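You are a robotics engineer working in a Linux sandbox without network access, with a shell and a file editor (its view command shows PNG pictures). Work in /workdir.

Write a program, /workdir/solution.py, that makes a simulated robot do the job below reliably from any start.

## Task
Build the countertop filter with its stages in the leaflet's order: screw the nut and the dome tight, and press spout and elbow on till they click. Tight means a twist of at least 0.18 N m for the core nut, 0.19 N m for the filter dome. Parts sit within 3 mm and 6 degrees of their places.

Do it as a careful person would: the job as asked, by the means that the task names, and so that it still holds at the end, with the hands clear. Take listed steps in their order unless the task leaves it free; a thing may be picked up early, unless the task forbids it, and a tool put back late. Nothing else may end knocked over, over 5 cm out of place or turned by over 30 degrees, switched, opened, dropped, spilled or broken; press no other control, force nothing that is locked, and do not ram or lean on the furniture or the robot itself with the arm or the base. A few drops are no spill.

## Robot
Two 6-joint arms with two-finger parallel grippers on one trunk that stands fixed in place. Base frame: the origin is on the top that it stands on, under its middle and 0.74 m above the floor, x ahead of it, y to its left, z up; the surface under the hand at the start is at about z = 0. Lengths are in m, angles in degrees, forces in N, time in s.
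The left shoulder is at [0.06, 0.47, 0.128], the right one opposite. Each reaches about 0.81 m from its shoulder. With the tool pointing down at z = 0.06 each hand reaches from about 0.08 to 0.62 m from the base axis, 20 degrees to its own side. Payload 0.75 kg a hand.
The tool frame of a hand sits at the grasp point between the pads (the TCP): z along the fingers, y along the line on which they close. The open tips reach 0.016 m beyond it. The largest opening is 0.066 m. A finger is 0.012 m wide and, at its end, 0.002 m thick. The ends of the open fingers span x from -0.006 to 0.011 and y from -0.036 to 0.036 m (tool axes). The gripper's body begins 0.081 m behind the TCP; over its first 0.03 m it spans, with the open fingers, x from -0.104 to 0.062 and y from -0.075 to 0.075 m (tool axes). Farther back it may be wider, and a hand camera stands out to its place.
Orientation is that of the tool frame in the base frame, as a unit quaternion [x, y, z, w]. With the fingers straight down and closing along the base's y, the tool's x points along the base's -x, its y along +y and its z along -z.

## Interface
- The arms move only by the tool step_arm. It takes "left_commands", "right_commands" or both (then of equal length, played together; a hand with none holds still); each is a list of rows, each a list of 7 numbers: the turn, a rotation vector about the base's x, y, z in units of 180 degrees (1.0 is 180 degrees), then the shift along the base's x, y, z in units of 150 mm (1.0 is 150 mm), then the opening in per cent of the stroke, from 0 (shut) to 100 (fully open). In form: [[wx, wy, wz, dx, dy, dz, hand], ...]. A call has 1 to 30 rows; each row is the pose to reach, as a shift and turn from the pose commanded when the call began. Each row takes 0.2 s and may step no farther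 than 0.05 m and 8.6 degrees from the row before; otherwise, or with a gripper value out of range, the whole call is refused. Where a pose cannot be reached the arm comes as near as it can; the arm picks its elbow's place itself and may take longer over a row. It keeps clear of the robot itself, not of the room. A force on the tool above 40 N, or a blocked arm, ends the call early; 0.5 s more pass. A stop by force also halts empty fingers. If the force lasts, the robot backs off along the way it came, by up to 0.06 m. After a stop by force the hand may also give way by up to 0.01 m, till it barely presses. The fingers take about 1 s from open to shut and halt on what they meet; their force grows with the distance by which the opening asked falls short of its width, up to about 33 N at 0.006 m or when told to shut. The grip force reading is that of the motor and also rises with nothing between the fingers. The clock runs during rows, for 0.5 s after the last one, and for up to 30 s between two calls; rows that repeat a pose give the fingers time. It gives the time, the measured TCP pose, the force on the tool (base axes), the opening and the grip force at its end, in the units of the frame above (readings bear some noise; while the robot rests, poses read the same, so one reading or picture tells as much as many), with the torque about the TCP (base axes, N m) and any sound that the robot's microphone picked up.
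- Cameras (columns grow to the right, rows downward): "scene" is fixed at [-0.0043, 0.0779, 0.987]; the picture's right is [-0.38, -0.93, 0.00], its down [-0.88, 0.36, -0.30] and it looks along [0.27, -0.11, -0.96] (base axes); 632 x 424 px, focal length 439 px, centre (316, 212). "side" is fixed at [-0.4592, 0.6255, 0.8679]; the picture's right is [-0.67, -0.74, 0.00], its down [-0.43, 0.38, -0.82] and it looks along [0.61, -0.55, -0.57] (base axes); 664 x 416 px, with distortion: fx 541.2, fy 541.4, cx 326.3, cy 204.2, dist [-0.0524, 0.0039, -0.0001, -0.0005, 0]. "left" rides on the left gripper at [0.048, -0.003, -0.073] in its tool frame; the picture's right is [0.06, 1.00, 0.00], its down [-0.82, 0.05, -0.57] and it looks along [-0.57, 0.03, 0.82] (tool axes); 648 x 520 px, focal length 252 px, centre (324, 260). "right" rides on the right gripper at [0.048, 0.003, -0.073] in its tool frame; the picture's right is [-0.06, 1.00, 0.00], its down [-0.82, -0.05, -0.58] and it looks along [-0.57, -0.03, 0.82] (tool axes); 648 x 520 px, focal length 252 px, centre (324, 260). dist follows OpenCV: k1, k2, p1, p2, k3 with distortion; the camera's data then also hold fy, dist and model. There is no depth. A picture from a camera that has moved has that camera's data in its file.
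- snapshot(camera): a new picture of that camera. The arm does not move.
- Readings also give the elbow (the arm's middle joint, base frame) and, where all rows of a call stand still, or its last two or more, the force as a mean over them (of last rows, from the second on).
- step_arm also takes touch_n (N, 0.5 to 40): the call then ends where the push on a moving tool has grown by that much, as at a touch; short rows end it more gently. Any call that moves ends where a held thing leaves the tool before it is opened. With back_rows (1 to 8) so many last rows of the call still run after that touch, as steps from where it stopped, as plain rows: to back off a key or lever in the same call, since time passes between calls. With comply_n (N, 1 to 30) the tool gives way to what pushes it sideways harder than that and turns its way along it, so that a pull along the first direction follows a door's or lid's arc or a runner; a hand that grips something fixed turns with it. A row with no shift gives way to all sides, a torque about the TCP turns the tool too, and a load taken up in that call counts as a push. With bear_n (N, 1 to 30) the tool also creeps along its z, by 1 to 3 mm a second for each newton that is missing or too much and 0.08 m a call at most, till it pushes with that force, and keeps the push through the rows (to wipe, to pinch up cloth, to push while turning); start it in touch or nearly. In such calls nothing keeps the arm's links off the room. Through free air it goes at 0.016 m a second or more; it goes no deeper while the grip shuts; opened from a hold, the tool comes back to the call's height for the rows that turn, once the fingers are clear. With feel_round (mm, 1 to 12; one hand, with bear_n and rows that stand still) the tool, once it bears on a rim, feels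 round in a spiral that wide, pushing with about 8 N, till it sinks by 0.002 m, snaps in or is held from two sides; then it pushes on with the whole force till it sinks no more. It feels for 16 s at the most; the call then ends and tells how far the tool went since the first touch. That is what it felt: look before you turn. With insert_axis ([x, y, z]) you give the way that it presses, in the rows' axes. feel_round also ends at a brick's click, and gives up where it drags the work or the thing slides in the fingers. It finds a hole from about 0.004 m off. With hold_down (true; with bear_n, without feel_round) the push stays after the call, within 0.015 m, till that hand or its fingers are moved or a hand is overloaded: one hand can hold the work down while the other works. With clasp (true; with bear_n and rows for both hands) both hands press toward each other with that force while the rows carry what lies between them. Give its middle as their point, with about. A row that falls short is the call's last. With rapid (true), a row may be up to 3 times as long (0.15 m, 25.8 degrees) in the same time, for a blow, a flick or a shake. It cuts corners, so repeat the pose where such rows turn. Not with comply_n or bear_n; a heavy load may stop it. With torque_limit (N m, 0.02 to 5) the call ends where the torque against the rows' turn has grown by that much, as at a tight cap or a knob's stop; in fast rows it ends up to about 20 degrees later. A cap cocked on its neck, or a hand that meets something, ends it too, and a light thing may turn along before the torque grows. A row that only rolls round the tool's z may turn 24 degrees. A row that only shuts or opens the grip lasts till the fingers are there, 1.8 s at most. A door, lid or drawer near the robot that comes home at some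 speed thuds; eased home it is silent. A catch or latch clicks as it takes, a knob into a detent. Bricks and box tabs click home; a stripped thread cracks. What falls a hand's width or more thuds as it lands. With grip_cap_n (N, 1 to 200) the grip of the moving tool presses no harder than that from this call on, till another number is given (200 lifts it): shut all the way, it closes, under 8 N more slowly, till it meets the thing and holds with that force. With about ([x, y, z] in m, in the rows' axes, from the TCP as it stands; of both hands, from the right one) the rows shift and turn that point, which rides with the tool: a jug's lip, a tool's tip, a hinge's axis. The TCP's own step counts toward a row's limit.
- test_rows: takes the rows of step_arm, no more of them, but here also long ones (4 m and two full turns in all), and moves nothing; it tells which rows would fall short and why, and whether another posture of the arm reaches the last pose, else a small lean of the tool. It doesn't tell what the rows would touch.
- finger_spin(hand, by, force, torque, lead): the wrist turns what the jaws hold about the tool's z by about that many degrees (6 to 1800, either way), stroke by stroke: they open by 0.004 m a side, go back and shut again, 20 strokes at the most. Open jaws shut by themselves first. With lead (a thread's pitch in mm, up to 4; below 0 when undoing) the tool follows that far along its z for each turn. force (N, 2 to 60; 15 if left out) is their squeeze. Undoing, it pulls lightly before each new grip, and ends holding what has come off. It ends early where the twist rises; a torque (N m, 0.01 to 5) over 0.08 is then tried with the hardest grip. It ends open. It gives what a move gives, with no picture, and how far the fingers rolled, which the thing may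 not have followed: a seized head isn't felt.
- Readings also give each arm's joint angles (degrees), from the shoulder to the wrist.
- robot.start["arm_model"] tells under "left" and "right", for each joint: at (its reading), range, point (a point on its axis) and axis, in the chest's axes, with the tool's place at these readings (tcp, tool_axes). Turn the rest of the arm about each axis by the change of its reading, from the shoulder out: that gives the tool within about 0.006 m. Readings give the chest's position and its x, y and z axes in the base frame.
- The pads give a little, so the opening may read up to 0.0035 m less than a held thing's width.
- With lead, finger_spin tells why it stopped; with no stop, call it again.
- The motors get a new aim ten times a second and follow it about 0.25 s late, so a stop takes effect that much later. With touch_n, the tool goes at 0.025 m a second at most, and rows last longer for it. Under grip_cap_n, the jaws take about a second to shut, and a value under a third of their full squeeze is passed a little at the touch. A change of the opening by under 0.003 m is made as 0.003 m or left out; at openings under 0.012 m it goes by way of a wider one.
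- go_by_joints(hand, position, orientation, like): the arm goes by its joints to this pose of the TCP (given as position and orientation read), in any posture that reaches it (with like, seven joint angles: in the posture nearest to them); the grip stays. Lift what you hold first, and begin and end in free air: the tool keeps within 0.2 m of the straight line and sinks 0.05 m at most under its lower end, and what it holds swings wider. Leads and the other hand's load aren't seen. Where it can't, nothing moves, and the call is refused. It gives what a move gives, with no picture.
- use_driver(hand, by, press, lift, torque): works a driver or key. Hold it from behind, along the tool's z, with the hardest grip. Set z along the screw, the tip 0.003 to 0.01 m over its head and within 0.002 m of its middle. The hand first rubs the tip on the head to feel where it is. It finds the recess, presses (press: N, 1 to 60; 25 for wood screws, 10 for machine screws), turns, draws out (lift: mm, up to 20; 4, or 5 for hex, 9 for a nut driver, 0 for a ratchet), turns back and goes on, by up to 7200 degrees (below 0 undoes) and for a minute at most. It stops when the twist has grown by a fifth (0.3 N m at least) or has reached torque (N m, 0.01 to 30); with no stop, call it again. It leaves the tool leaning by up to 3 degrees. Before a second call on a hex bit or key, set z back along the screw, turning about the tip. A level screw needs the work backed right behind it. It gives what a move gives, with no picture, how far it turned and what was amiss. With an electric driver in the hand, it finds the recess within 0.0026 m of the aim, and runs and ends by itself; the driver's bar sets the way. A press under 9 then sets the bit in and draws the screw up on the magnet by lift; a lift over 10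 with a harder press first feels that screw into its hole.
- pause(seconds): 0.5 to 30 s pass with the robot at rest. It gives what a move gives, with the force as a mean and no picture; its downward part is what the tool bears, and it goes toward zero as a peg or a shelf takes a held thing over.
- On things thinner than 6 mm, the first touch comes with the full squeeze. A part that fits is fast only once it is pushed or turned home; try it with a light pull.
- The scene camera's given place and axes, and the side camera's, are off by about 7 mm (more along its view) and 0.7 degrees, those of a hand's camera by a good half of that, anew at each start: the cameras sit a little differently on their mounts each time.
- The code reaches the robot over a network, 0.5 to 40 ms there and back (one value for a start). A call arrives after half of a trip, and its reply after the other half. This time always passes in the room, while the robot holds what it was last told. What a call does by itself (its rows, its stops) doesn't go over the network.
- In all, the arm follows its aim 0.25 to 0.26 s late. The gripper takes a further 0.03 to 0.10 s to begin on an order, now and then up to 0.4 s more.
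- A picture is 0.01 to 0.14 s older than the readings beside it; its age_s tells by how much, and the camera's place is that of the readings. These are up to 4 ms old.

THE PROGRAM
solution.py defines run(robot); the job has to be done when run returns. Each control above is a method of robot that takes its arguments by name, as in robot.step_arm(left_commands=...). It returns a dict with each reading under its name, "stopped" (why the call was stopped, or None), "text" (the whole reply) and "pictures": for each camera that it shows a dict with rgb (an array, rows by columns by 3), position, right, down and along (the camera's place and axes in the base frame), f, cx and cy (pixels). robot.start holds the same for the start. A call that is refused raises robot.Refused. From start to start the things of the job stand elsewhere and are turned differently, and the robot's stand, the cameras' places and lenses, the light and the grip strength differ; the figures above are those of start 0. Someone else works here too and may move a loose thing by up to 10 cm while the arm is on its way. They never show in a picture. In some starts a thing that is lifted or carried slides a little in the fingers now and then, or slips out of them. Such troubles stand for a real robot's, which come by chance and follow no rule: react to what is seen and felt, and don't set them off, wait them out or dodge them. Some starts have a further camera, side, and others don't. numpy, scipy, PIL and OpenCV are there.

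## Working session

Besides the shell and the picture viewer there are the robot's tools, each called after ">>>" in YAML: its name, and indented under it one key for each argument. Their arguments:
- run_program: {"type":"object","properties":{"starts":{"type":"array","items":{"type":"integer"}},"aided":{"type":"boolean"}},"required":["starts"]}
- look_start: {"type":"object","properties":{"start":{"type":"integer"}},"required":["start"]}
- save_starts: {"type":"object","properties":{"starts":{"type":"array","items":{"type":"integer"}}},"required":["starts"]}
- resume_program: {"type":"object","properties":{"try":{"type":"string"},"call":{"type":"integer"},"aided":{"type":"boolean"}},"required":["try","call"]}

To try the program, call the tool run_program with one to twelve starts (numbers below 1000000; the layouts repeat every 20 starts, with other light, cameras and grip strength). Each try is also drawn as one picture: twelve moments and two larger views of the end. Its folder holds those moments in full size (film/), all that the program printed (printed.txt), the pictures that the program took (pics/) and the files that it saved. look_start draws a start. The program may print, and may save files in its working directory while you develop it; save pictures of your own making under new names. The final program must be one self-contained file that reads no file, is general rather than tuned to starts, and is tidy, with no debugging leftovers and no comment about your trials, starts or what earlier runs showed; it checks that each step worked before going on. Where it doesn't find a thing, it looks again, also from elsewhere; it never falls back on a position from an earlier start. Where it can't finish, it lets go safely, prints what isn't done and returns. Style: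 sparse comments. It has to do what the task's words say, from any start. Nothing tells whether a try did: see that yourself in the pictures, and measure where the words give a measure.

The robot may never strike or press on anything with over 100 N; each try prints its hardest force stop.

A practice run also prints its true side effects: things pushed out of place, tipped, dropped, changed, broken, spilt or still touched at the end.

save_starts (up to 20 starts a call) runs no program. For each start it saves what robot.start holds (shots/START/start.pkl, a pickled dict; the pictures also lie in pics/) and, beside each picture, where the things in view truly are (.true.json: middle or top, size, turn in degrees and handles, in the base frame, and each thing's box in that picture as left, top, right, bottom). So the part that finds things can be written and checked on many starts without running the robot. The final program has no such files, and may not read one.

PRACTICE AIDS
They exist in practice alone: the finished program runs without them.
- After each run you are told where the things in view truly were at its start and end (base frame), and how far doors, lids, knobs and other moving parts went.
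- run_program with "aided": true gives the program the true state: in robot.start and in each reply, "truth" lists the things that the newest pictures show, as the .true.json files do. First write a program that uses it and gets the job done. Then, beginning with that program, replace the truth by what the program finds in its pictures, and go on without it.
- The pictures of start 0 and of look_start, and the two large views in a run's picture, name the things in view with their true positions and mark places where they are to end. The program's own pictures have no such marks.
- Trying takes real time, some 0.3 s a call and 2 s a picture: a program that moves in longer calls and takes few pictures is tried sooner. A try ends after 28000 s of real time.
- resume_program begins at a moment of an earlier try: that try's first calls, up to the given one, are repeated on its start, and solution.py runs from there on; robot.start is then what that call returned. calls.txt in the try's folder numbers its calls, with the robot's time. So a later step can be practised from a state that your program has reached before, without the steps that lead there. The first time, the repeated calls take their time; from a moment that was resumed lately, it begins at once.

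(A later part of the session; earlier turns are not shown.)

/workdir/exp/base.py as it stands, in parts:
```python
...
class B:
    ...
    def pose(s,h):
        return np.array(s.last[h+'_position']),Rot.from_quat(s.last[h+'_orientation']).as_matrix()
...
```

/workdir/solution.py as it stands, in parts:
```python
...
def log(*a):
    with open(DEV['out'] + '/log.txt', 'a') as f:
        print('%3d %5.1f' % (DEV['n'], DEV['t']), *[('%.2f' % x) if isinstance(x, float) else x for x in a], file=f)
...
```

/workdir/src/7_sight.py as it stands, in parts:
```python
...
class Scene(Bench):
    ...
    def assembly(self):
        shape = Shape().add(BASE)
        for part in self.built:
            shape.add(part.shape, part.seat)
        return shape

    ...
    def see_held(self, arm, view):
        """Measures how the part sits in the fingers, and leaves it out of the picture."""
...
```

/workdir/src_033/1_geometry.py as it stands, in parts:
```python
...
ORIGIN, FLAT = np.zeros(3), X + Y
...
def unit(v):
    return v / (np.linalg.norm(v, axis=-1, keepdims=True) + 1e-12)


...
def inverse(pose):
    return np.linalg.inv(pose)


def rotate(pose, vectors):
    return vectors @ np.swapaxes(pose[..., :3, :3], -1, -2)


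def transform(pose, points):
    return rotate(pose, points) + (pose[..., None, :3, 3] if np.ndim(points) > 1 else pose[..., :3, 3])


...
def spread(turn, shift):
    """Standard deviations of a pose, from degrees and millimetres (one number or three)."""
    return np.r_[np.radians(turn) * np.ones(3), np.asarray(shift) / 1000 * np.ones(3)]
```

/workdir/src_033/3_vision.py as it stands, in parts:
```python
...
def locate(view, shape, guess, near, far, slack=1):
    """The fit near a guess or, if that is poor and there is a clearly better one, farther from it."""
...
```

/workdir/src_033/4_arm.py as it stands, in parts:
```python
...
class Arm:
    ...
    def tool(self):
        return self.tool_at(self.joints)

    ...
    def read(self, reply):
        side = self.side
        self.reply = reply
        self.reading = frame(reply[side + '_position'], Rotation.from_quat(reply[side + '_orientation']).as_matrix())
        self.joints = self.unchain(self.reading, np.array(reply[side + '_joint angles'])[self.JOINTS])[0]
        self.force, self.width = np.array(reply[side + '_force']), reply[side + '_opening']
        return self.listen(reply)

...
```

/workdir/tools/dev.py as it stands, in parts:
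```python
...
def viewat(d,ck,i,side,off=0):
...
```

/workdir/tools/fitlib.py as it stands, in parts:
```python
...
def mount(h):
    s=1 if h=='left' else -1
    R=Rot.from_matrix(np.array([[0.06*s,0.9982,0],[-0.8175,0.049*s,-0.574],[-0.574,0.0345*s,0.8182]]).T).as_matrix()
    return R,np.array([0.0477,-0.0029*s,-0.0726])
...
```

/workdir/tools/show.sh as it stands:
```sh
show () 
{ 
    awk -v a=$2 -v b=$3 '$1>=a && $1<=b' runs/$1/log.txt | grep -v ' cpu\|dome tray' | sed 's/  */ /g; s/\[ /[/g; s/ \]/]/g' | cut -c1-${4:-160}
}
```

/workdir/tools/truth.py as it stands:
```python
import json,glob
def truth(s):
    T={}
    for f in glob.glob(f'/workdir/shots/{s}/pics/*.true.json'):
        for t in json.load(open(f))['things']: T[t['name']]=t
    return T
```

```bash
cd /workdir; . tools/show.sh; show 034_start32 91 132 150 | grep "lower\|mispl\|held\|TROUB\|travel\|>>" | cut -c1-130
```

```text
 93 132.5 travel left [200. 459.9 287.9] margin 2.6 [3.96 64.47] 28
 94 138.9 >> step_arm ['heard: thud']
 95 138.9 travel left [284.68 13.8 190.52] margin 4.0 [85.15 15.] 31
 98 156.3 held q 1.00 n 20 c 0.25 [-0.51 1.49 -0.34] tilt [-2.46 0.02] yaw -0.4 turned [-0.01 -2.46 -0.38]
 98 156.3 misplaced [19.32 179.23 2.89]
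101 159.0 held q 1.00 n 8 c 0.25 [-0.06 0.02 -0.04] tilt [-0.27 -0.06] yaw -0.2 turned [0.06 -0.27 -0.17]
101 159.0 misplaced [0.93 170.33 0.04]
105 162.5 held q 0.52 n 56 c 0.25 [4.02 -0.22 -9.54] tilt [4.09 1.17] yaw -0.3 turned [-1.19 4.09 -0.3]
105 162.5 misplaced [10.94 152.44 3.91]
112 170.3 held q 0.79 n 19 c 0.25 [0.78 0.71 0.56] tilt [-3.1 -0.24] yaw -0.4 turned [0.25 -3.1 -0.38]
112 170.3 misplaced [2.49 153.37 3.19]
114 172.7 held q 0.84 n 19 c 0.25 [-0.03 0.15 -0.06] tilt [-0.14 -0.07] yaw -0.0 turned [0.07 -0.14 -0.04]
114 172.7 misplaced [0.45 153.32 0.68]
114 172.7 lower 19.38 push -0.1 [-0.43 -0.34] [-0. -0.68 -0.15] [10.7 -4.5 0.6] 36.10
115 175.3 lower 18.35 push 3.1 [-2.03 1.17] [0.52 0.36 -0.18] [7. -1.8 6.] 36.10
116 176.5 lower 15.91 push 6.6 [-3.67 1.53] [0.4 0.05 -0.58] [8.8 -2.2 8.8] 36.10
117 177.8 lower 14.75 push 9.5 [-5.69 1.1] [0.65 0.13 -0.88] [12.1 -4.4 12.7] 36.10
118 177.8 held q 0.83 n 18 c 0.25 [0.19 0.2 0.38] tilt [1.6 -0.61] yaw -0.6 turned [0.61 1.6 -0.57]
118 177.8 misplaced [4.29 148.57 1.39]
118 177.8 TROUBLE the seal does not go onto the core
121 182.4 travel left [307.33 250.08 65.31] margin 2.8 [10.74 9.55] 53
125 196.5 lower 34.11 push -0.8 [-0.41 -0.21] [0.04 -0.27 -0.09] [-4.2 7.3 1.8] 36.10
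126 197.8 lower 26.18 push 0.1 [-0.65 0.81] [0.22 0.1 -0.2] [1.2 -1.3 2.9] 36.10
127 199.1 lower 17.95 push -0.3 [-0.03 0.1] [0.08 -0. 0.18] [1.8 -0.7 2.5] 36.10
128 200.5 lower 11.34 push 2.0 [0.26 -0.3] [-0.28 0.21 -0.02] [-4.4 7.9 6.7] 36.10
129 201.8 lower 10.49 push 9.7 [-0.83 1.44] [-0.28 1.64 -0.06] [-4.4 5. 15.3] 36.10
132 205.9 travel left [200. 459.9 287.9] margin -99.0 [-4.28 74.21] None
132 205.9 TROUBLE the left arm did not get there: no clear way
```

```bash
cd /workdir; cat tools/dev.py; cat exp/w1.py; cat tools/sim.py | head -30
```

```text
import glob,pickle,json,time,sys,os
for _f in sorted(glob.glob('/workdir/src/[1-9]_*.py')): exec(compile(open(_f).read(),_f,'exec'))
exec(open("/workdir/src/0_dev.txt").read()); DEV["out"]="/workdir/v"
exec(open('/workdir/tools/truth.py').read())
def draw(v,shape=None,pose=None,fit=None,sc=2,crop=None,pad=25,size=None):
    im=np.clip(v.image[...,::-1],0,255).astype(np.uint8); im=im.copy(); im[~v.free]//=2
    if fit is not None and id(v) in getattr(fit,'marks',{}): px,off,g=fit.marks[id(v)]; good=(np.abs(off)<1)&(g>0.034)
    elif shape is not None:
        P,a,seen=outline(shape.edges,inverse(v.place)@pose); px=v.pixels(P)[seen]; good=np.ones(len(px),bool)
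    else: px=np.zeros((0,2)); good=[]
    H,W=v.free.shape
    if crop=='auto':
        crop=(0,0,W,H) if not len(px) else (int(np.clip(px[:,0].min()-pad,0,W-10)),int(np.clip(px[:,1].min()-pad,0,H-10)),int(np.clip(px[:,0].max()+pad,10,W)),int(np.clip(px[:,1].max()+pad,10,H)))
    if crop is None: crop=(0,0,W,H)
    im=im[crop[1]:crop[3],crop[0]:crop[2]]
    if size: sc=size/max(im.shape[:2])
    im=cv2.resize(im,None,fx=sc,fy=sc,interpolation=cv2.INTER_CUBIC)
    for p,gd in zip(px,good): cv2.circle(im,tuple(map(int,((p-crop[:2]+0.5)*sc-0.5).round())),1,(0,255,0) if gd else (0,0,255),-1)
    return im
def grid(ims,cols,out='/workdir/v/a.png',labels=None):
    h=max(i.shape[0] for i in ims); w=max(i.shape[1] for i in ims)
    M=np.zeros(((len(ims)+cols-1)//cols*h,cols*w,3),np.uint8)
    for k,i in enumerate(ims):
        M[k//cols*h:k//cols*h+i.shape[0],k%cols*w:k%cols*w+i.shape[1]]=i
        if labels: cv2.putText(M,str(labels[k]),(k%cols*w+2,k//cols*h+12),0,0.42,(0,255,255),1)
    cv2.imwrite(out,M)
def loadlog(d): return pickle.load(open(d+'/log.pkl','rb'))
def calls(d):
    out=[]
    with open(d+'/calls.pkl','rb') as f:
        while True:
            try: out.append(pickle.load(f))
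            except EOFError: return out
def decode(r):
    r=dict(r)
    if 'pictures' in r: r['pictures']={c:dict(p,rgb=cv2.imdecode(p['rgb'],1)) for c,p in r['pictures'].items()}
    return r
class Fake:
    class Refused(Exception): pass
    def __init__(s,start): s.start=start
class Replay:
    class Refused(Exception): pass
    class End(BaseException): pass
    def __init__(s,d):
        s.L=calls(d); s.start=decode(s.L[0][2]); s.i=0
    def __getattr__(s,name):
        def call(**k):
            s.i+=1; DEV['n']=s.i
            if s.i>=len(s.L): raise Replay.End()
            if s.L[s.i][0]!=name: print('mismatch',s.i,name,s.L[s.i][0]); raise Replay.End()
            return decode(s.L[s.i][2])
        return call
def replay(d,f=None):
    os.system('rm -rf /workdir/v/log.txt /workdir/v/fits'); import traceback
    try: (f or run)(Replay(d))
    except (Exception,Replay.End):
        tb=sys.exc_info()[2]; traceback.print_exc(limit=-1); fr=[]
        while tb: fr.append(tb.tb_frame); tb=tb.tb_next
        return {x.f_code.co_name:x.f_locals for x in fr}
def scatter(series,title='',size=(400,300)):
    im=np.full((size[1],size[0],3),255,np.uint8); X_=np.concatenate([s[0] for s in series]); Y_=np.concatenate([s[1] for s in series])
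    x0,x1,y0,y1=X_.min(),X_.max(),Y_.min(),Y_.max(); f=lambda x,y:(int(10+(x-x0)/(x1-x0+1e-9)*(size[0]-20)),int(size[1]-10-(y-y0)/(y1-y0+1e-9)*(size[1]-40)))
    cv2.line(im,f(0,y0),f(0,y1),(200,200,200)); cv2.line(im,f(x0,0),f(x1,0),(200,200,200))
    for s,c in zip(series,[(200,0,0),(0,0,220),(0,150,0),(0,150,200),(150,0,150)]):
        for x,y in zip(*s): cv2.circle(im,f(x,y),2,c,-1)
    cv2.putText(im,'%s x[%.2f,%.2f] y[%.2f,%.2f]'%(title,x0,x1,y0,y1),(2,14),0,0.42,(0,0,0),1); return im
def viewat(d,ck,i,side,off=0):
    L=calls(d); job,_=restore(None,ck); a=job.arms[side]
    j=i-off-1
    while side+'_opening' not in L[j][2]: j-=1
    a.read(L[j][2])
    class R:
        def snapshot(s,camera): return decode(L[i-off][2])
    a.robot=R(); return job,a,a.look()
def run(robot):
    job, _ = restore(robot, '/workdir/runs/031_start12/ck_196_inlet_elbow_loose.pkl')
    arm = job.arms['right']
    try:
        job.press_home(arm, ELBOW); job.mounted[ELBOW] = ELBOW.seat
        for part, holds, opening in ((ELBOW, np.r_[BY_SLEEVE, BY_BRANCH], 0.04), (SPOUT, BY_FOOT, 0.03)):
            for by in (-8, 15):
                a, hold = job.come_to([arm], part, holds, opening)
                job.close_on(a, part, hold); truly(robot, 'right', part.name, 'filter base'); tell(a, 'held')
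                c = transform(job.base, part.seat[:3, 3])
                a.move(frame(c) @ turned(Z, by) @ frame(-c) @ a.tool, 0.004); tell(a, 'turned')
                truly(robot, 'right', part.name, 'filter base')
                job.release(a, 0.02); job.back_off(a)
                job.see_seated(a.look(), part); truly(robot, 'right', part.name, 'filter base')
    except Exception:
        import traceback; log(traceback.format_exc())
# crude dry run: ideal robot with backlash, vision stubbed; only to catch exceptions and bad plans
exec(open('/workdir/tools/dev.py').read())
import traceback
st0=pickle.load(open('/workdir/shots/0/start.pkl','rb'))
PIC={c:dict(p) for c,p in st0['pictures'].items()}
class Sim:
    class Refused(Exception): pass
    def __init__(s,start):
        s.start=start; s.A={h:Arm(Fake(start),h) for h in('left','right')}
        s.cmd={h:frame(a.reading[:3,3]+0.008*Z,np.diag([-1.,1,-1])) for h,a in s.A.items()}; s.q={h:a.joints for h,a in s.A.items()}; s.qc=dict(s.q); s.w={h:0.066 for h in s.A}; s.t=0; s.text=''
    def reply(s):
        r=dict(t=s.t,stopped='the torque grew' if 'torque' in s.text else None,text=s.text); s.text=''
        for h,a in s.A.items():
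            P=a.chain(s.q[h])[0]; j=np.zeros(7); j[a.JOINTS]=s.q[h]
            r.update({h+'_position':P[:3,3],h+'_orientation':Rotation.from_matrix(P[:3,:3]).as_quat(),h+'_joint angles':j,h+'_force':[0,0,0],h+'_ft_torque':[0,0,0],h+'_opening':s.w[h],h+'_gripper_force':0})
        DEV['t']=float(s.t); DEV['n']+=1
        return r
    def step_arm(s,**k):
        for h,a in s.A.items():
            rows=k.get(h+'_commands')
            if rows is None: continue
            assert len(rows)<=30; P0=s.cmd[h]; prev=P0
            for r in np.array(rows):
                P=nudge(P0,np.r_[r[:3]*np.pi,r[3:6]*0.15]); g=gap(prev,P); prev=P
                if np.linalg.norm(g[3:])>0.05 or np.degrees(np.linalg.norm(g[:3]))>(24 if angle(unit(g[:3]),P[:3,2])%180<1 or angle(unit(g[:3]),-P[:3,2])<1 else 8.6): print('REFUSED',g); raise s.Refused('step')
                s.qc[h]=a.unchain(P,s.qc[h])[0]; qs=s.qc[h]+a.SAG*a.give(s.qc[h]); s.q[h]=np.clip(s.q[h],qs-a.SLACK,qs+a.SLACK)
                assert 0<=r[6]<=100.001
                s.w[h]=r[6]/100*0.066 if r[6]>0 else NOW[0].width-0.001; s.t+=0.2
            s.cmd[h]=P; s.t+=0.6
            if 'torque_limit' in k:
```

```bash
cd /workdir; cat > /tmp/a.py <<'E'
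exec(open('/workdir/tools/dev.py').read())
import re
A=[];B=[]
for d in sorted(glob.glob('/workdir/runs/03[014]_start*')):
    ck=sorted(glob.glob(d+'/ck_*core_seal_above.pkl'))
    if not ck: continue
    ns=[int(l.split()[0]) for l in open(d+'/log.txt') if 'misplaced' in l and int(l.split()[0])<100 and 125<float(re.sub(r'[\[\]]',' ',l).split()[4])<146.5 and float(re.sub(r'[\[\]]',' ',l).split()[5])<5]
    for n in ns:
        job,a,v=viewat(d,ck[0],n,'left'); job.see_held(a,v)
        fit=locate(v,job.assembly(),job.base,spread((0.3,0.3,1.5),(3,3,1)),spread((0.3,0.3,12),(8,8,1)))
        p=(a.tool@job.grasp)[:3,3]; ahead=unit(rotate(a.tool,-a.mount[:3,3])*FLAT); ac=np.cross(Z,ahead)
        e1=p-fit.pose[:3,3]; e2=transform(inverse(fit.pose),p); e2=rotate(fit.pose,e2*FLAT)
        A.append([e1@ahead,e1@ac]); B.append([e2@ahead,e2@ac]); print(d[-11:],n,1000*np.array(A[-1]),1000*np.array(B[-1]),np.degrees(fit.pose[:2,2]))
A=1000*np.array(A);B=1000*np.array(B); print(A.mean(0),A.std(0),B.mean(0),B.std(0))
E
python3 /tmp/a.py
```

```text
/030_start0 45 [ 0.97 -0.66] [ 0.69 -0.03] [-0.08 -0.26]
/030_start0 49 [0.41 0.03] [0.3  0.73] [-0.15 -0.26]
030_start16 54 [-0.17 -0.78] [ 0.06 -0.64] [-0.08  0.08]
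/030_start7 56 [-0.38 -0.51] [-0.44 -0.34] [-0.02 -0.07]
/031_start0 51 [ 0.84 -0.61] [ 0.68 -0.1 ] [-0.08 -0.21]
031_start16 55 [-0.7   0.27] [-0.5   0.25] [-0.01  0.09]
/031_start7 42 [ 0.79 -0.71] [ 0.85 -0.45] [-0.08 -0.07]
/031_start7 46 [-0.36  0.01] [-0.37  0.29] [-0.07 -0.1 ]
034_start21 64 [ 0.28 -0.51] [ 0.11 -0.63] [ 0.08 -0.04]
034_start23 57 [0.39 0.05] [ 0.26 -0.22] [-0.03 -0.12]
034_start23 60 [0.16 0.47] [0.2  0.16] [ 0.05 -0.13]
034_start26 63 [0.59 0.61] [0.22 0.38] [ 0.07 -0.16]
034_start26 68 [1.55 0.6 ] [1.61 0.32] [0.12 0.01]
034_start28 60 [-0.13 -1.03] [-0.24 -0.68] [-0.05 -0.14]
034_start28 65 [0.22 0.13] [-0.32  0.41] [ 0.11 -0.23]
034_start29 60 [-0.01  0.06] [-0.04 -0.31] [0.15 0.  ]
034_start29 64 [-0.38 -0.14] [ 0.13 -0.58] [0.18 0.24]
034_start31 49 [0.21 0.16] [ 0.22 -0.02] [ 0.07 -0.01]
034_start31 52 [0.37 0.23] [0.36 0.1 ] [ 0.05 -0.01]
034_start35 87 [-0.45  0.05] [-0.29  0.46] [-0.16 -0.1 ]
034_start37 67 [ 0.01 -0.21] [-0.2   0.22] [-0.18 -0.1 ]
034_start39 53 [-0.13 -0.38] [-0.31  0.15] [-0.22 -0.08]
[ 0.18 -0.13] [0.53 0.45] [ 0.13 -0.02] [0.49 0.4 ]
```

```bash
cd /workdir; . tools/show.sh; show 034_start29 574 592 150 | grep -v "stage\|elbow\|travel" | cut -c1-140; show 034_start29 645 654 150 | grep -v "stage\|elbow\|travel\| base q" | cut -c1-140; grep -h "gripped" runs/03[34]*/log.txt | awk '$4<12{printf "%s/%s ",$4,$5}'
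```

```text
574 884.2 ===== spout
578 889.7 see spout: the spout is not to be seen
582 896.9 spot spout q 0.73 n 167 c 0.72 [398.68 -369.86 3.64] tilt [-1.43 -0.05] yaw -87.9 hook 0.70 lead 0.12 [-86.62 -87.89]
582 896.9 plan spout [5] 0.00 2.91
585 911.6 spout q 0.79 n 146 c 0.76 [398.07 -367.74 0.84] tilt [-2.54 -0.42] yaw -87.3 moved [-0.61 2.12 -2.8]
586 913.1 settle 1 [-0.52 -0.17 -1.27] [0.06 -0.25 0.04]
587 914.7 lower 4.86 push -0.2 [-3.03 2.91] [-0.16 0.26 -0.02] [2.7 -0.2 3.2] 31.00
588 916.2 lower -1.37 push -1.8 [1.62 -1.16] [-0.17 -0.2 -0.32] [-1.2 -1.4 1.] 31.00
590 918.0 settle 2 [0.3 0.24 1.77] [-0.17 -0.36 -0.09]
591 919.0 gripped 18.00 24.00
591 919.0 TROUBLE the fingers did not close on the spout
645 1036.1 spot spout q 0.76 n 164 c 0.30 [270.56 2.57 29.01] tilt [1.13 -0.36] yaw 128.3 hook 0.60 lead 0.07 [130.66 130.55 128.3]
645 1036.1 askew 2.27
645 1036.1 ===== spout loose
645 1036.1 come to spout right [1.77 1.]
647 1043.5 (wide search, near had 0.66)
647 1043.5 seated q 0.78 n 114 c 0.52 [266.75 3.2 26.25] tilt [-9.28 4.96] yaw 130.0 off [-2.53 1.6 -2.34] [-4.8 -9.43 -2.27]
650 1049.7 settle 3 [0.06 -0.7 1.06] [-0.1 -0.11 -0.18]
651 1051.2 lower 3.47 push -0.3 [4.04 -1.38] [0.13 0.06 0.37] [2.6 18. -0.7] 29.20
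652 1052.5 lower -0.85 push -0.5 [0.13 -0.24] [0.03 0.04 -0.02] [2.4 17.8 -1.3] 29.20
652 1052.5 settle 0 [0.13 -0.24 0.85] [0.03 0.04 -0.02]
653 1053.7 gripped 0.00 17.60
653 1053.7 TROUBLE the fingers did not close on the spout
8.20/31.00 8.20/30.80 8.20/28.30 8.20/27.50 8.30/24.10 8.30/23.70 8.10/29.10 8.10/29.40 8.00/33.10 8.00/33.20 8.40/25.00 8.40/25.00 8.10/31.40 8.10/31.30 8.20/32.90 8.20/33.20 8.20/28.10 8.20/27.60 8.20/29.20 8.20/29.30 8.10/33.10 8.10/32.90 8.10/25.40 8.10/25.00 8.10/27.40 8.10/26.90 8.10/33.10 8.10/33.10 8.10/33.50 8.10/32.90 8.30/24.00 0.00/17.60 8.30/24.20 8.10/32.00 8.10/32.10 8.20/31.50 8.20/30.50 8.30/29.80 8.30/29.90 8.20/33.10 8.20/33.30 
```

```bash
cd /workdir; for d in runs/03[34]_start*; do case $d in *034_start2[468]|*034_start32) continue;; esac; awk -v d=$(basename $d) '/=====/{p=$4} /wide search/{w=$NF; getline; gsub(/  */," "); sub(/\)/,"",w); t=$0; sub(/.*tilt/,"tilt",t); q=$0; sub(/.* q /,"",q); print d,$1,p,$3,w,"->",substr(q,1,4),substr(t,1,80)}' $d/log.txt; done | sed 's/0._start/_/' | cut -c1-150
```

```text
033_start1 151 spout seated 0.61 -> 0.73 tilt [-0.59 7.79] yaw -155.8 off [-1.32 -3.48 -5.26] [-7.81 -0.57 0.29]
033_start10 267 inlet inlet 0.68 -> 0.79 tilt [-1.01 0.18] yaw -91.6 moved [ 0.1 -0.15 0.58]
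033_start12 221 inlet held 0.53 -> 0.60 tilt [-11.53 -31.06] yaw -8.3 turned [ 33.71 -10.64 -5.52]
033_start12 245 inlet inlet 0.42 -> 0.53 tilt [ 3.28 -1.46] yaw 126.8 moved [ 1.85 2.96 -1.4 ]
033_start13 151 spout seated 0.58 -> 0.72 tilt [-5.45 6.05] yaw 40.9 off [ 2.14 -2.64 -6.22] [-6.08 -5.46 0.15]
033_start16 199 spout seated 0.49 -> 0.58 tilt [ 7.03 -0.62] yaw 96.5 off [-2.32 1.26 -6.36] [ 0.62 7.05 -0.08]
033_start16 249 inlet inlet 0.66 -> 0.78 tilt [ 0.73 -0.17] yaw -90.1 moved [-1.84 -0.07 0.66]
033_start17 188 spout seated 0.50 -> 0.66 tilt [3.68 6.78] yaw 165.2 off [-4.32 -2.6 -3.5 ] [-6.81 3.69 -0.08]
033_start17 285 inlet held 0.50 -> 0.73 tilt [-16.37 -5.06] yaw 0.4 turned [ 4.97 -16.68 1.15]
033_start19 201 spout seated 0.59 -> 0.72 tilt [-1.21 7.57] yaw -153.6 off [-1.57 -5.61 -2.71] [-7.59 -1.22 -0.18]
033_start19 255 inlet held 0.58 -> 0.69 tilt [14.7 -0.29] yaw -10.2 turned [-0.99 14.86 -9.81]
033_start19 290 inlet seated 0.54 -> 0.73 tilt [ 4.31 -7.97] yaw -148.3 off [-0.27 1.25 2.38] [8.19 3.99 4.9 ]
033_start19 347 inlet seated 0.66 -> 0.74 tilt [ 1.07 -0.05] yaw -155.1 off [-1.18 0.37 -1.38] [ 0.04 1.07 -1.61]
033_start3 161 spout held 0.69 -> 0.80 tilt [-2.54 -0.72] yaw -0.0 turned [ 0.72 -2.54 -0. ]
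033_start6 176 spout seated 0.58 -> 0.71 tilt [-6.77 3.05] yaw -98.9 off [ 3.3 -4.59 -2.6 ] [-3.05 -6.79 -0.02]
033_start7 255 inlet held 0.52 -> 0.62 tilt [ 14.26 -10.73] yaw -3.9 turned [10.25 14.99 -5.19]
034_start21 616 spout seated 0.62 -> 0.78 tilt [-2.29 8.55] yaw -154.2 off [-0.77 -4.19 -5.24] [-8.59 -2.29 0.16]
034_start21 666 inlet seated 0.53 -> 0.82 tilt [1.04 3.35] yaw -134.1 off [-2.66 -3.46 3.54] [-3.13 1.63 20.4 ]
034_start22 627 spout seated 0.56 -> 0.66 tilt [-6.2 -2.98] yaw -20.0 off [ 4.12 -1. -3.71] [ 3.01 -6.21 -0.28]
034_start22 664 inlet held 0.64 -> 0.72 tilt [-2.05 -0.05] yaw -2.4 turned [ 0.09 -2.05 -2.42]
034_start23 630 spout seated 0.65 -> 0.76 tilt [-6.85 -1.31] yaw -35.2 off [ 3.8 -1.96 -4.9 ] [ 1.32 -6.87 -0.05]
034_start23 674 inlet held 0.70 -> 0.78 tilt [3.16 0.29] yaw 8.1 turned [-0.07 3.18 8.12]
034_start29 647 spout seated 0.66 -> 0.78 tilt [-9.28 4.96] yaw 130.0 off [-2.53 1.6 -2.34] [-4.8 -9.43 -2.27]
034_start29 722 inlet held 0.50 -> 0.59 tilt [12.65 0.33] yaw 0.9 turned [-0.23 12.76 0.92]
034_start29 803 inlet seated 0.43 -> 0.56 tilt [-0.52 1.59] yaw 130.3 off [ -0.27 0.52 -10.34] [-1.58 -0.55 -1.81]
034_start29 807 inlet seated 0.32 -> 0.45 tilt [-10.49 -0.96] yaw 148.1 off [ -8.13 0.52 -15.47] [ -0.53 -10.61 16.17]
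034_start29 819 inlet seated 0.37 -> 0.57 tilt [0.19 7.84] yaw 128.7 off [-1.89 -2.81 -4. ] [-7.87 -0.08 -3.8 ]
034_start29 823 inlet seated 0.30 -> 0.38 tilt [-9.32 0.53] yaw 130.1 off [-0.41 0.31 -7.51] [-0.38 -9.37 -1.87]
034_start29 827 inlet inlet 0.37 -> 0.48 tilt [-2.28 -3.13] yaw 48.4 moved [ -5.83 0.32 -12.25]
034_start31 166 mineral mineral 0.08 -> 0.36 tilt [-7.16 -0.77] yaw -0.0 moved [ 6.54 7.17 42.26]
034_start31 506 filter base 0.25 -> 0.47 tilt [0.04 0.23] yaw 139.3 moved [ 2.06 13.7 -0.24]
034_start31 603 spout seated 0.64 -> 0.77 tilt [7.16 2.78] yaw 134.5 off [-4.99 0.32 -2.98] [-2.78 7.18 0.13]
034_start31 657 inlet held 0.64 -> 0.73 tilt [-0.04 0.45] yaw 1.0 turned [-0.45 -0.04 1.02]
034_start35 113 core seated 0.35 -> 0.82 tilt [10.29 -8.38] yaw 160.0 off [ 0.14 -0.48 3.6 ] [ 8.45 10.38 -0. ]
034_start35 756 spout seated 0.60 -> 0.74 tilt [2.62 5.46] yaw 161.6 off [-3.87 -1.99 -3.39] [-5.47 2.64 0.24]
034_start35 829 inlet held 0.59 -> 0.68 tilt [ 8.72 -0.67] yaw -7.1 turned [ 0.13 8.79 -7.03]
034_start35 829 inlet base 0.56 -> 0.76 tilt [0.1 0.18] yaw 161.5 moved [-1.02 1.33 0.01]
034_start37 721 spout seated 0.62 -> 0.77 tilt [6.84 6.08] yaw 159.5 off [-5.58 -2.07 -2.62] [-6.1 6.88 0.14]
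034_start39 754 spout seated 0.62 -> 0.76 tilt [-0.08 6.85] yaw -155.6 off [-1.79 -4.47 -3.95] [-6.86 -0.08 -0. ]
```

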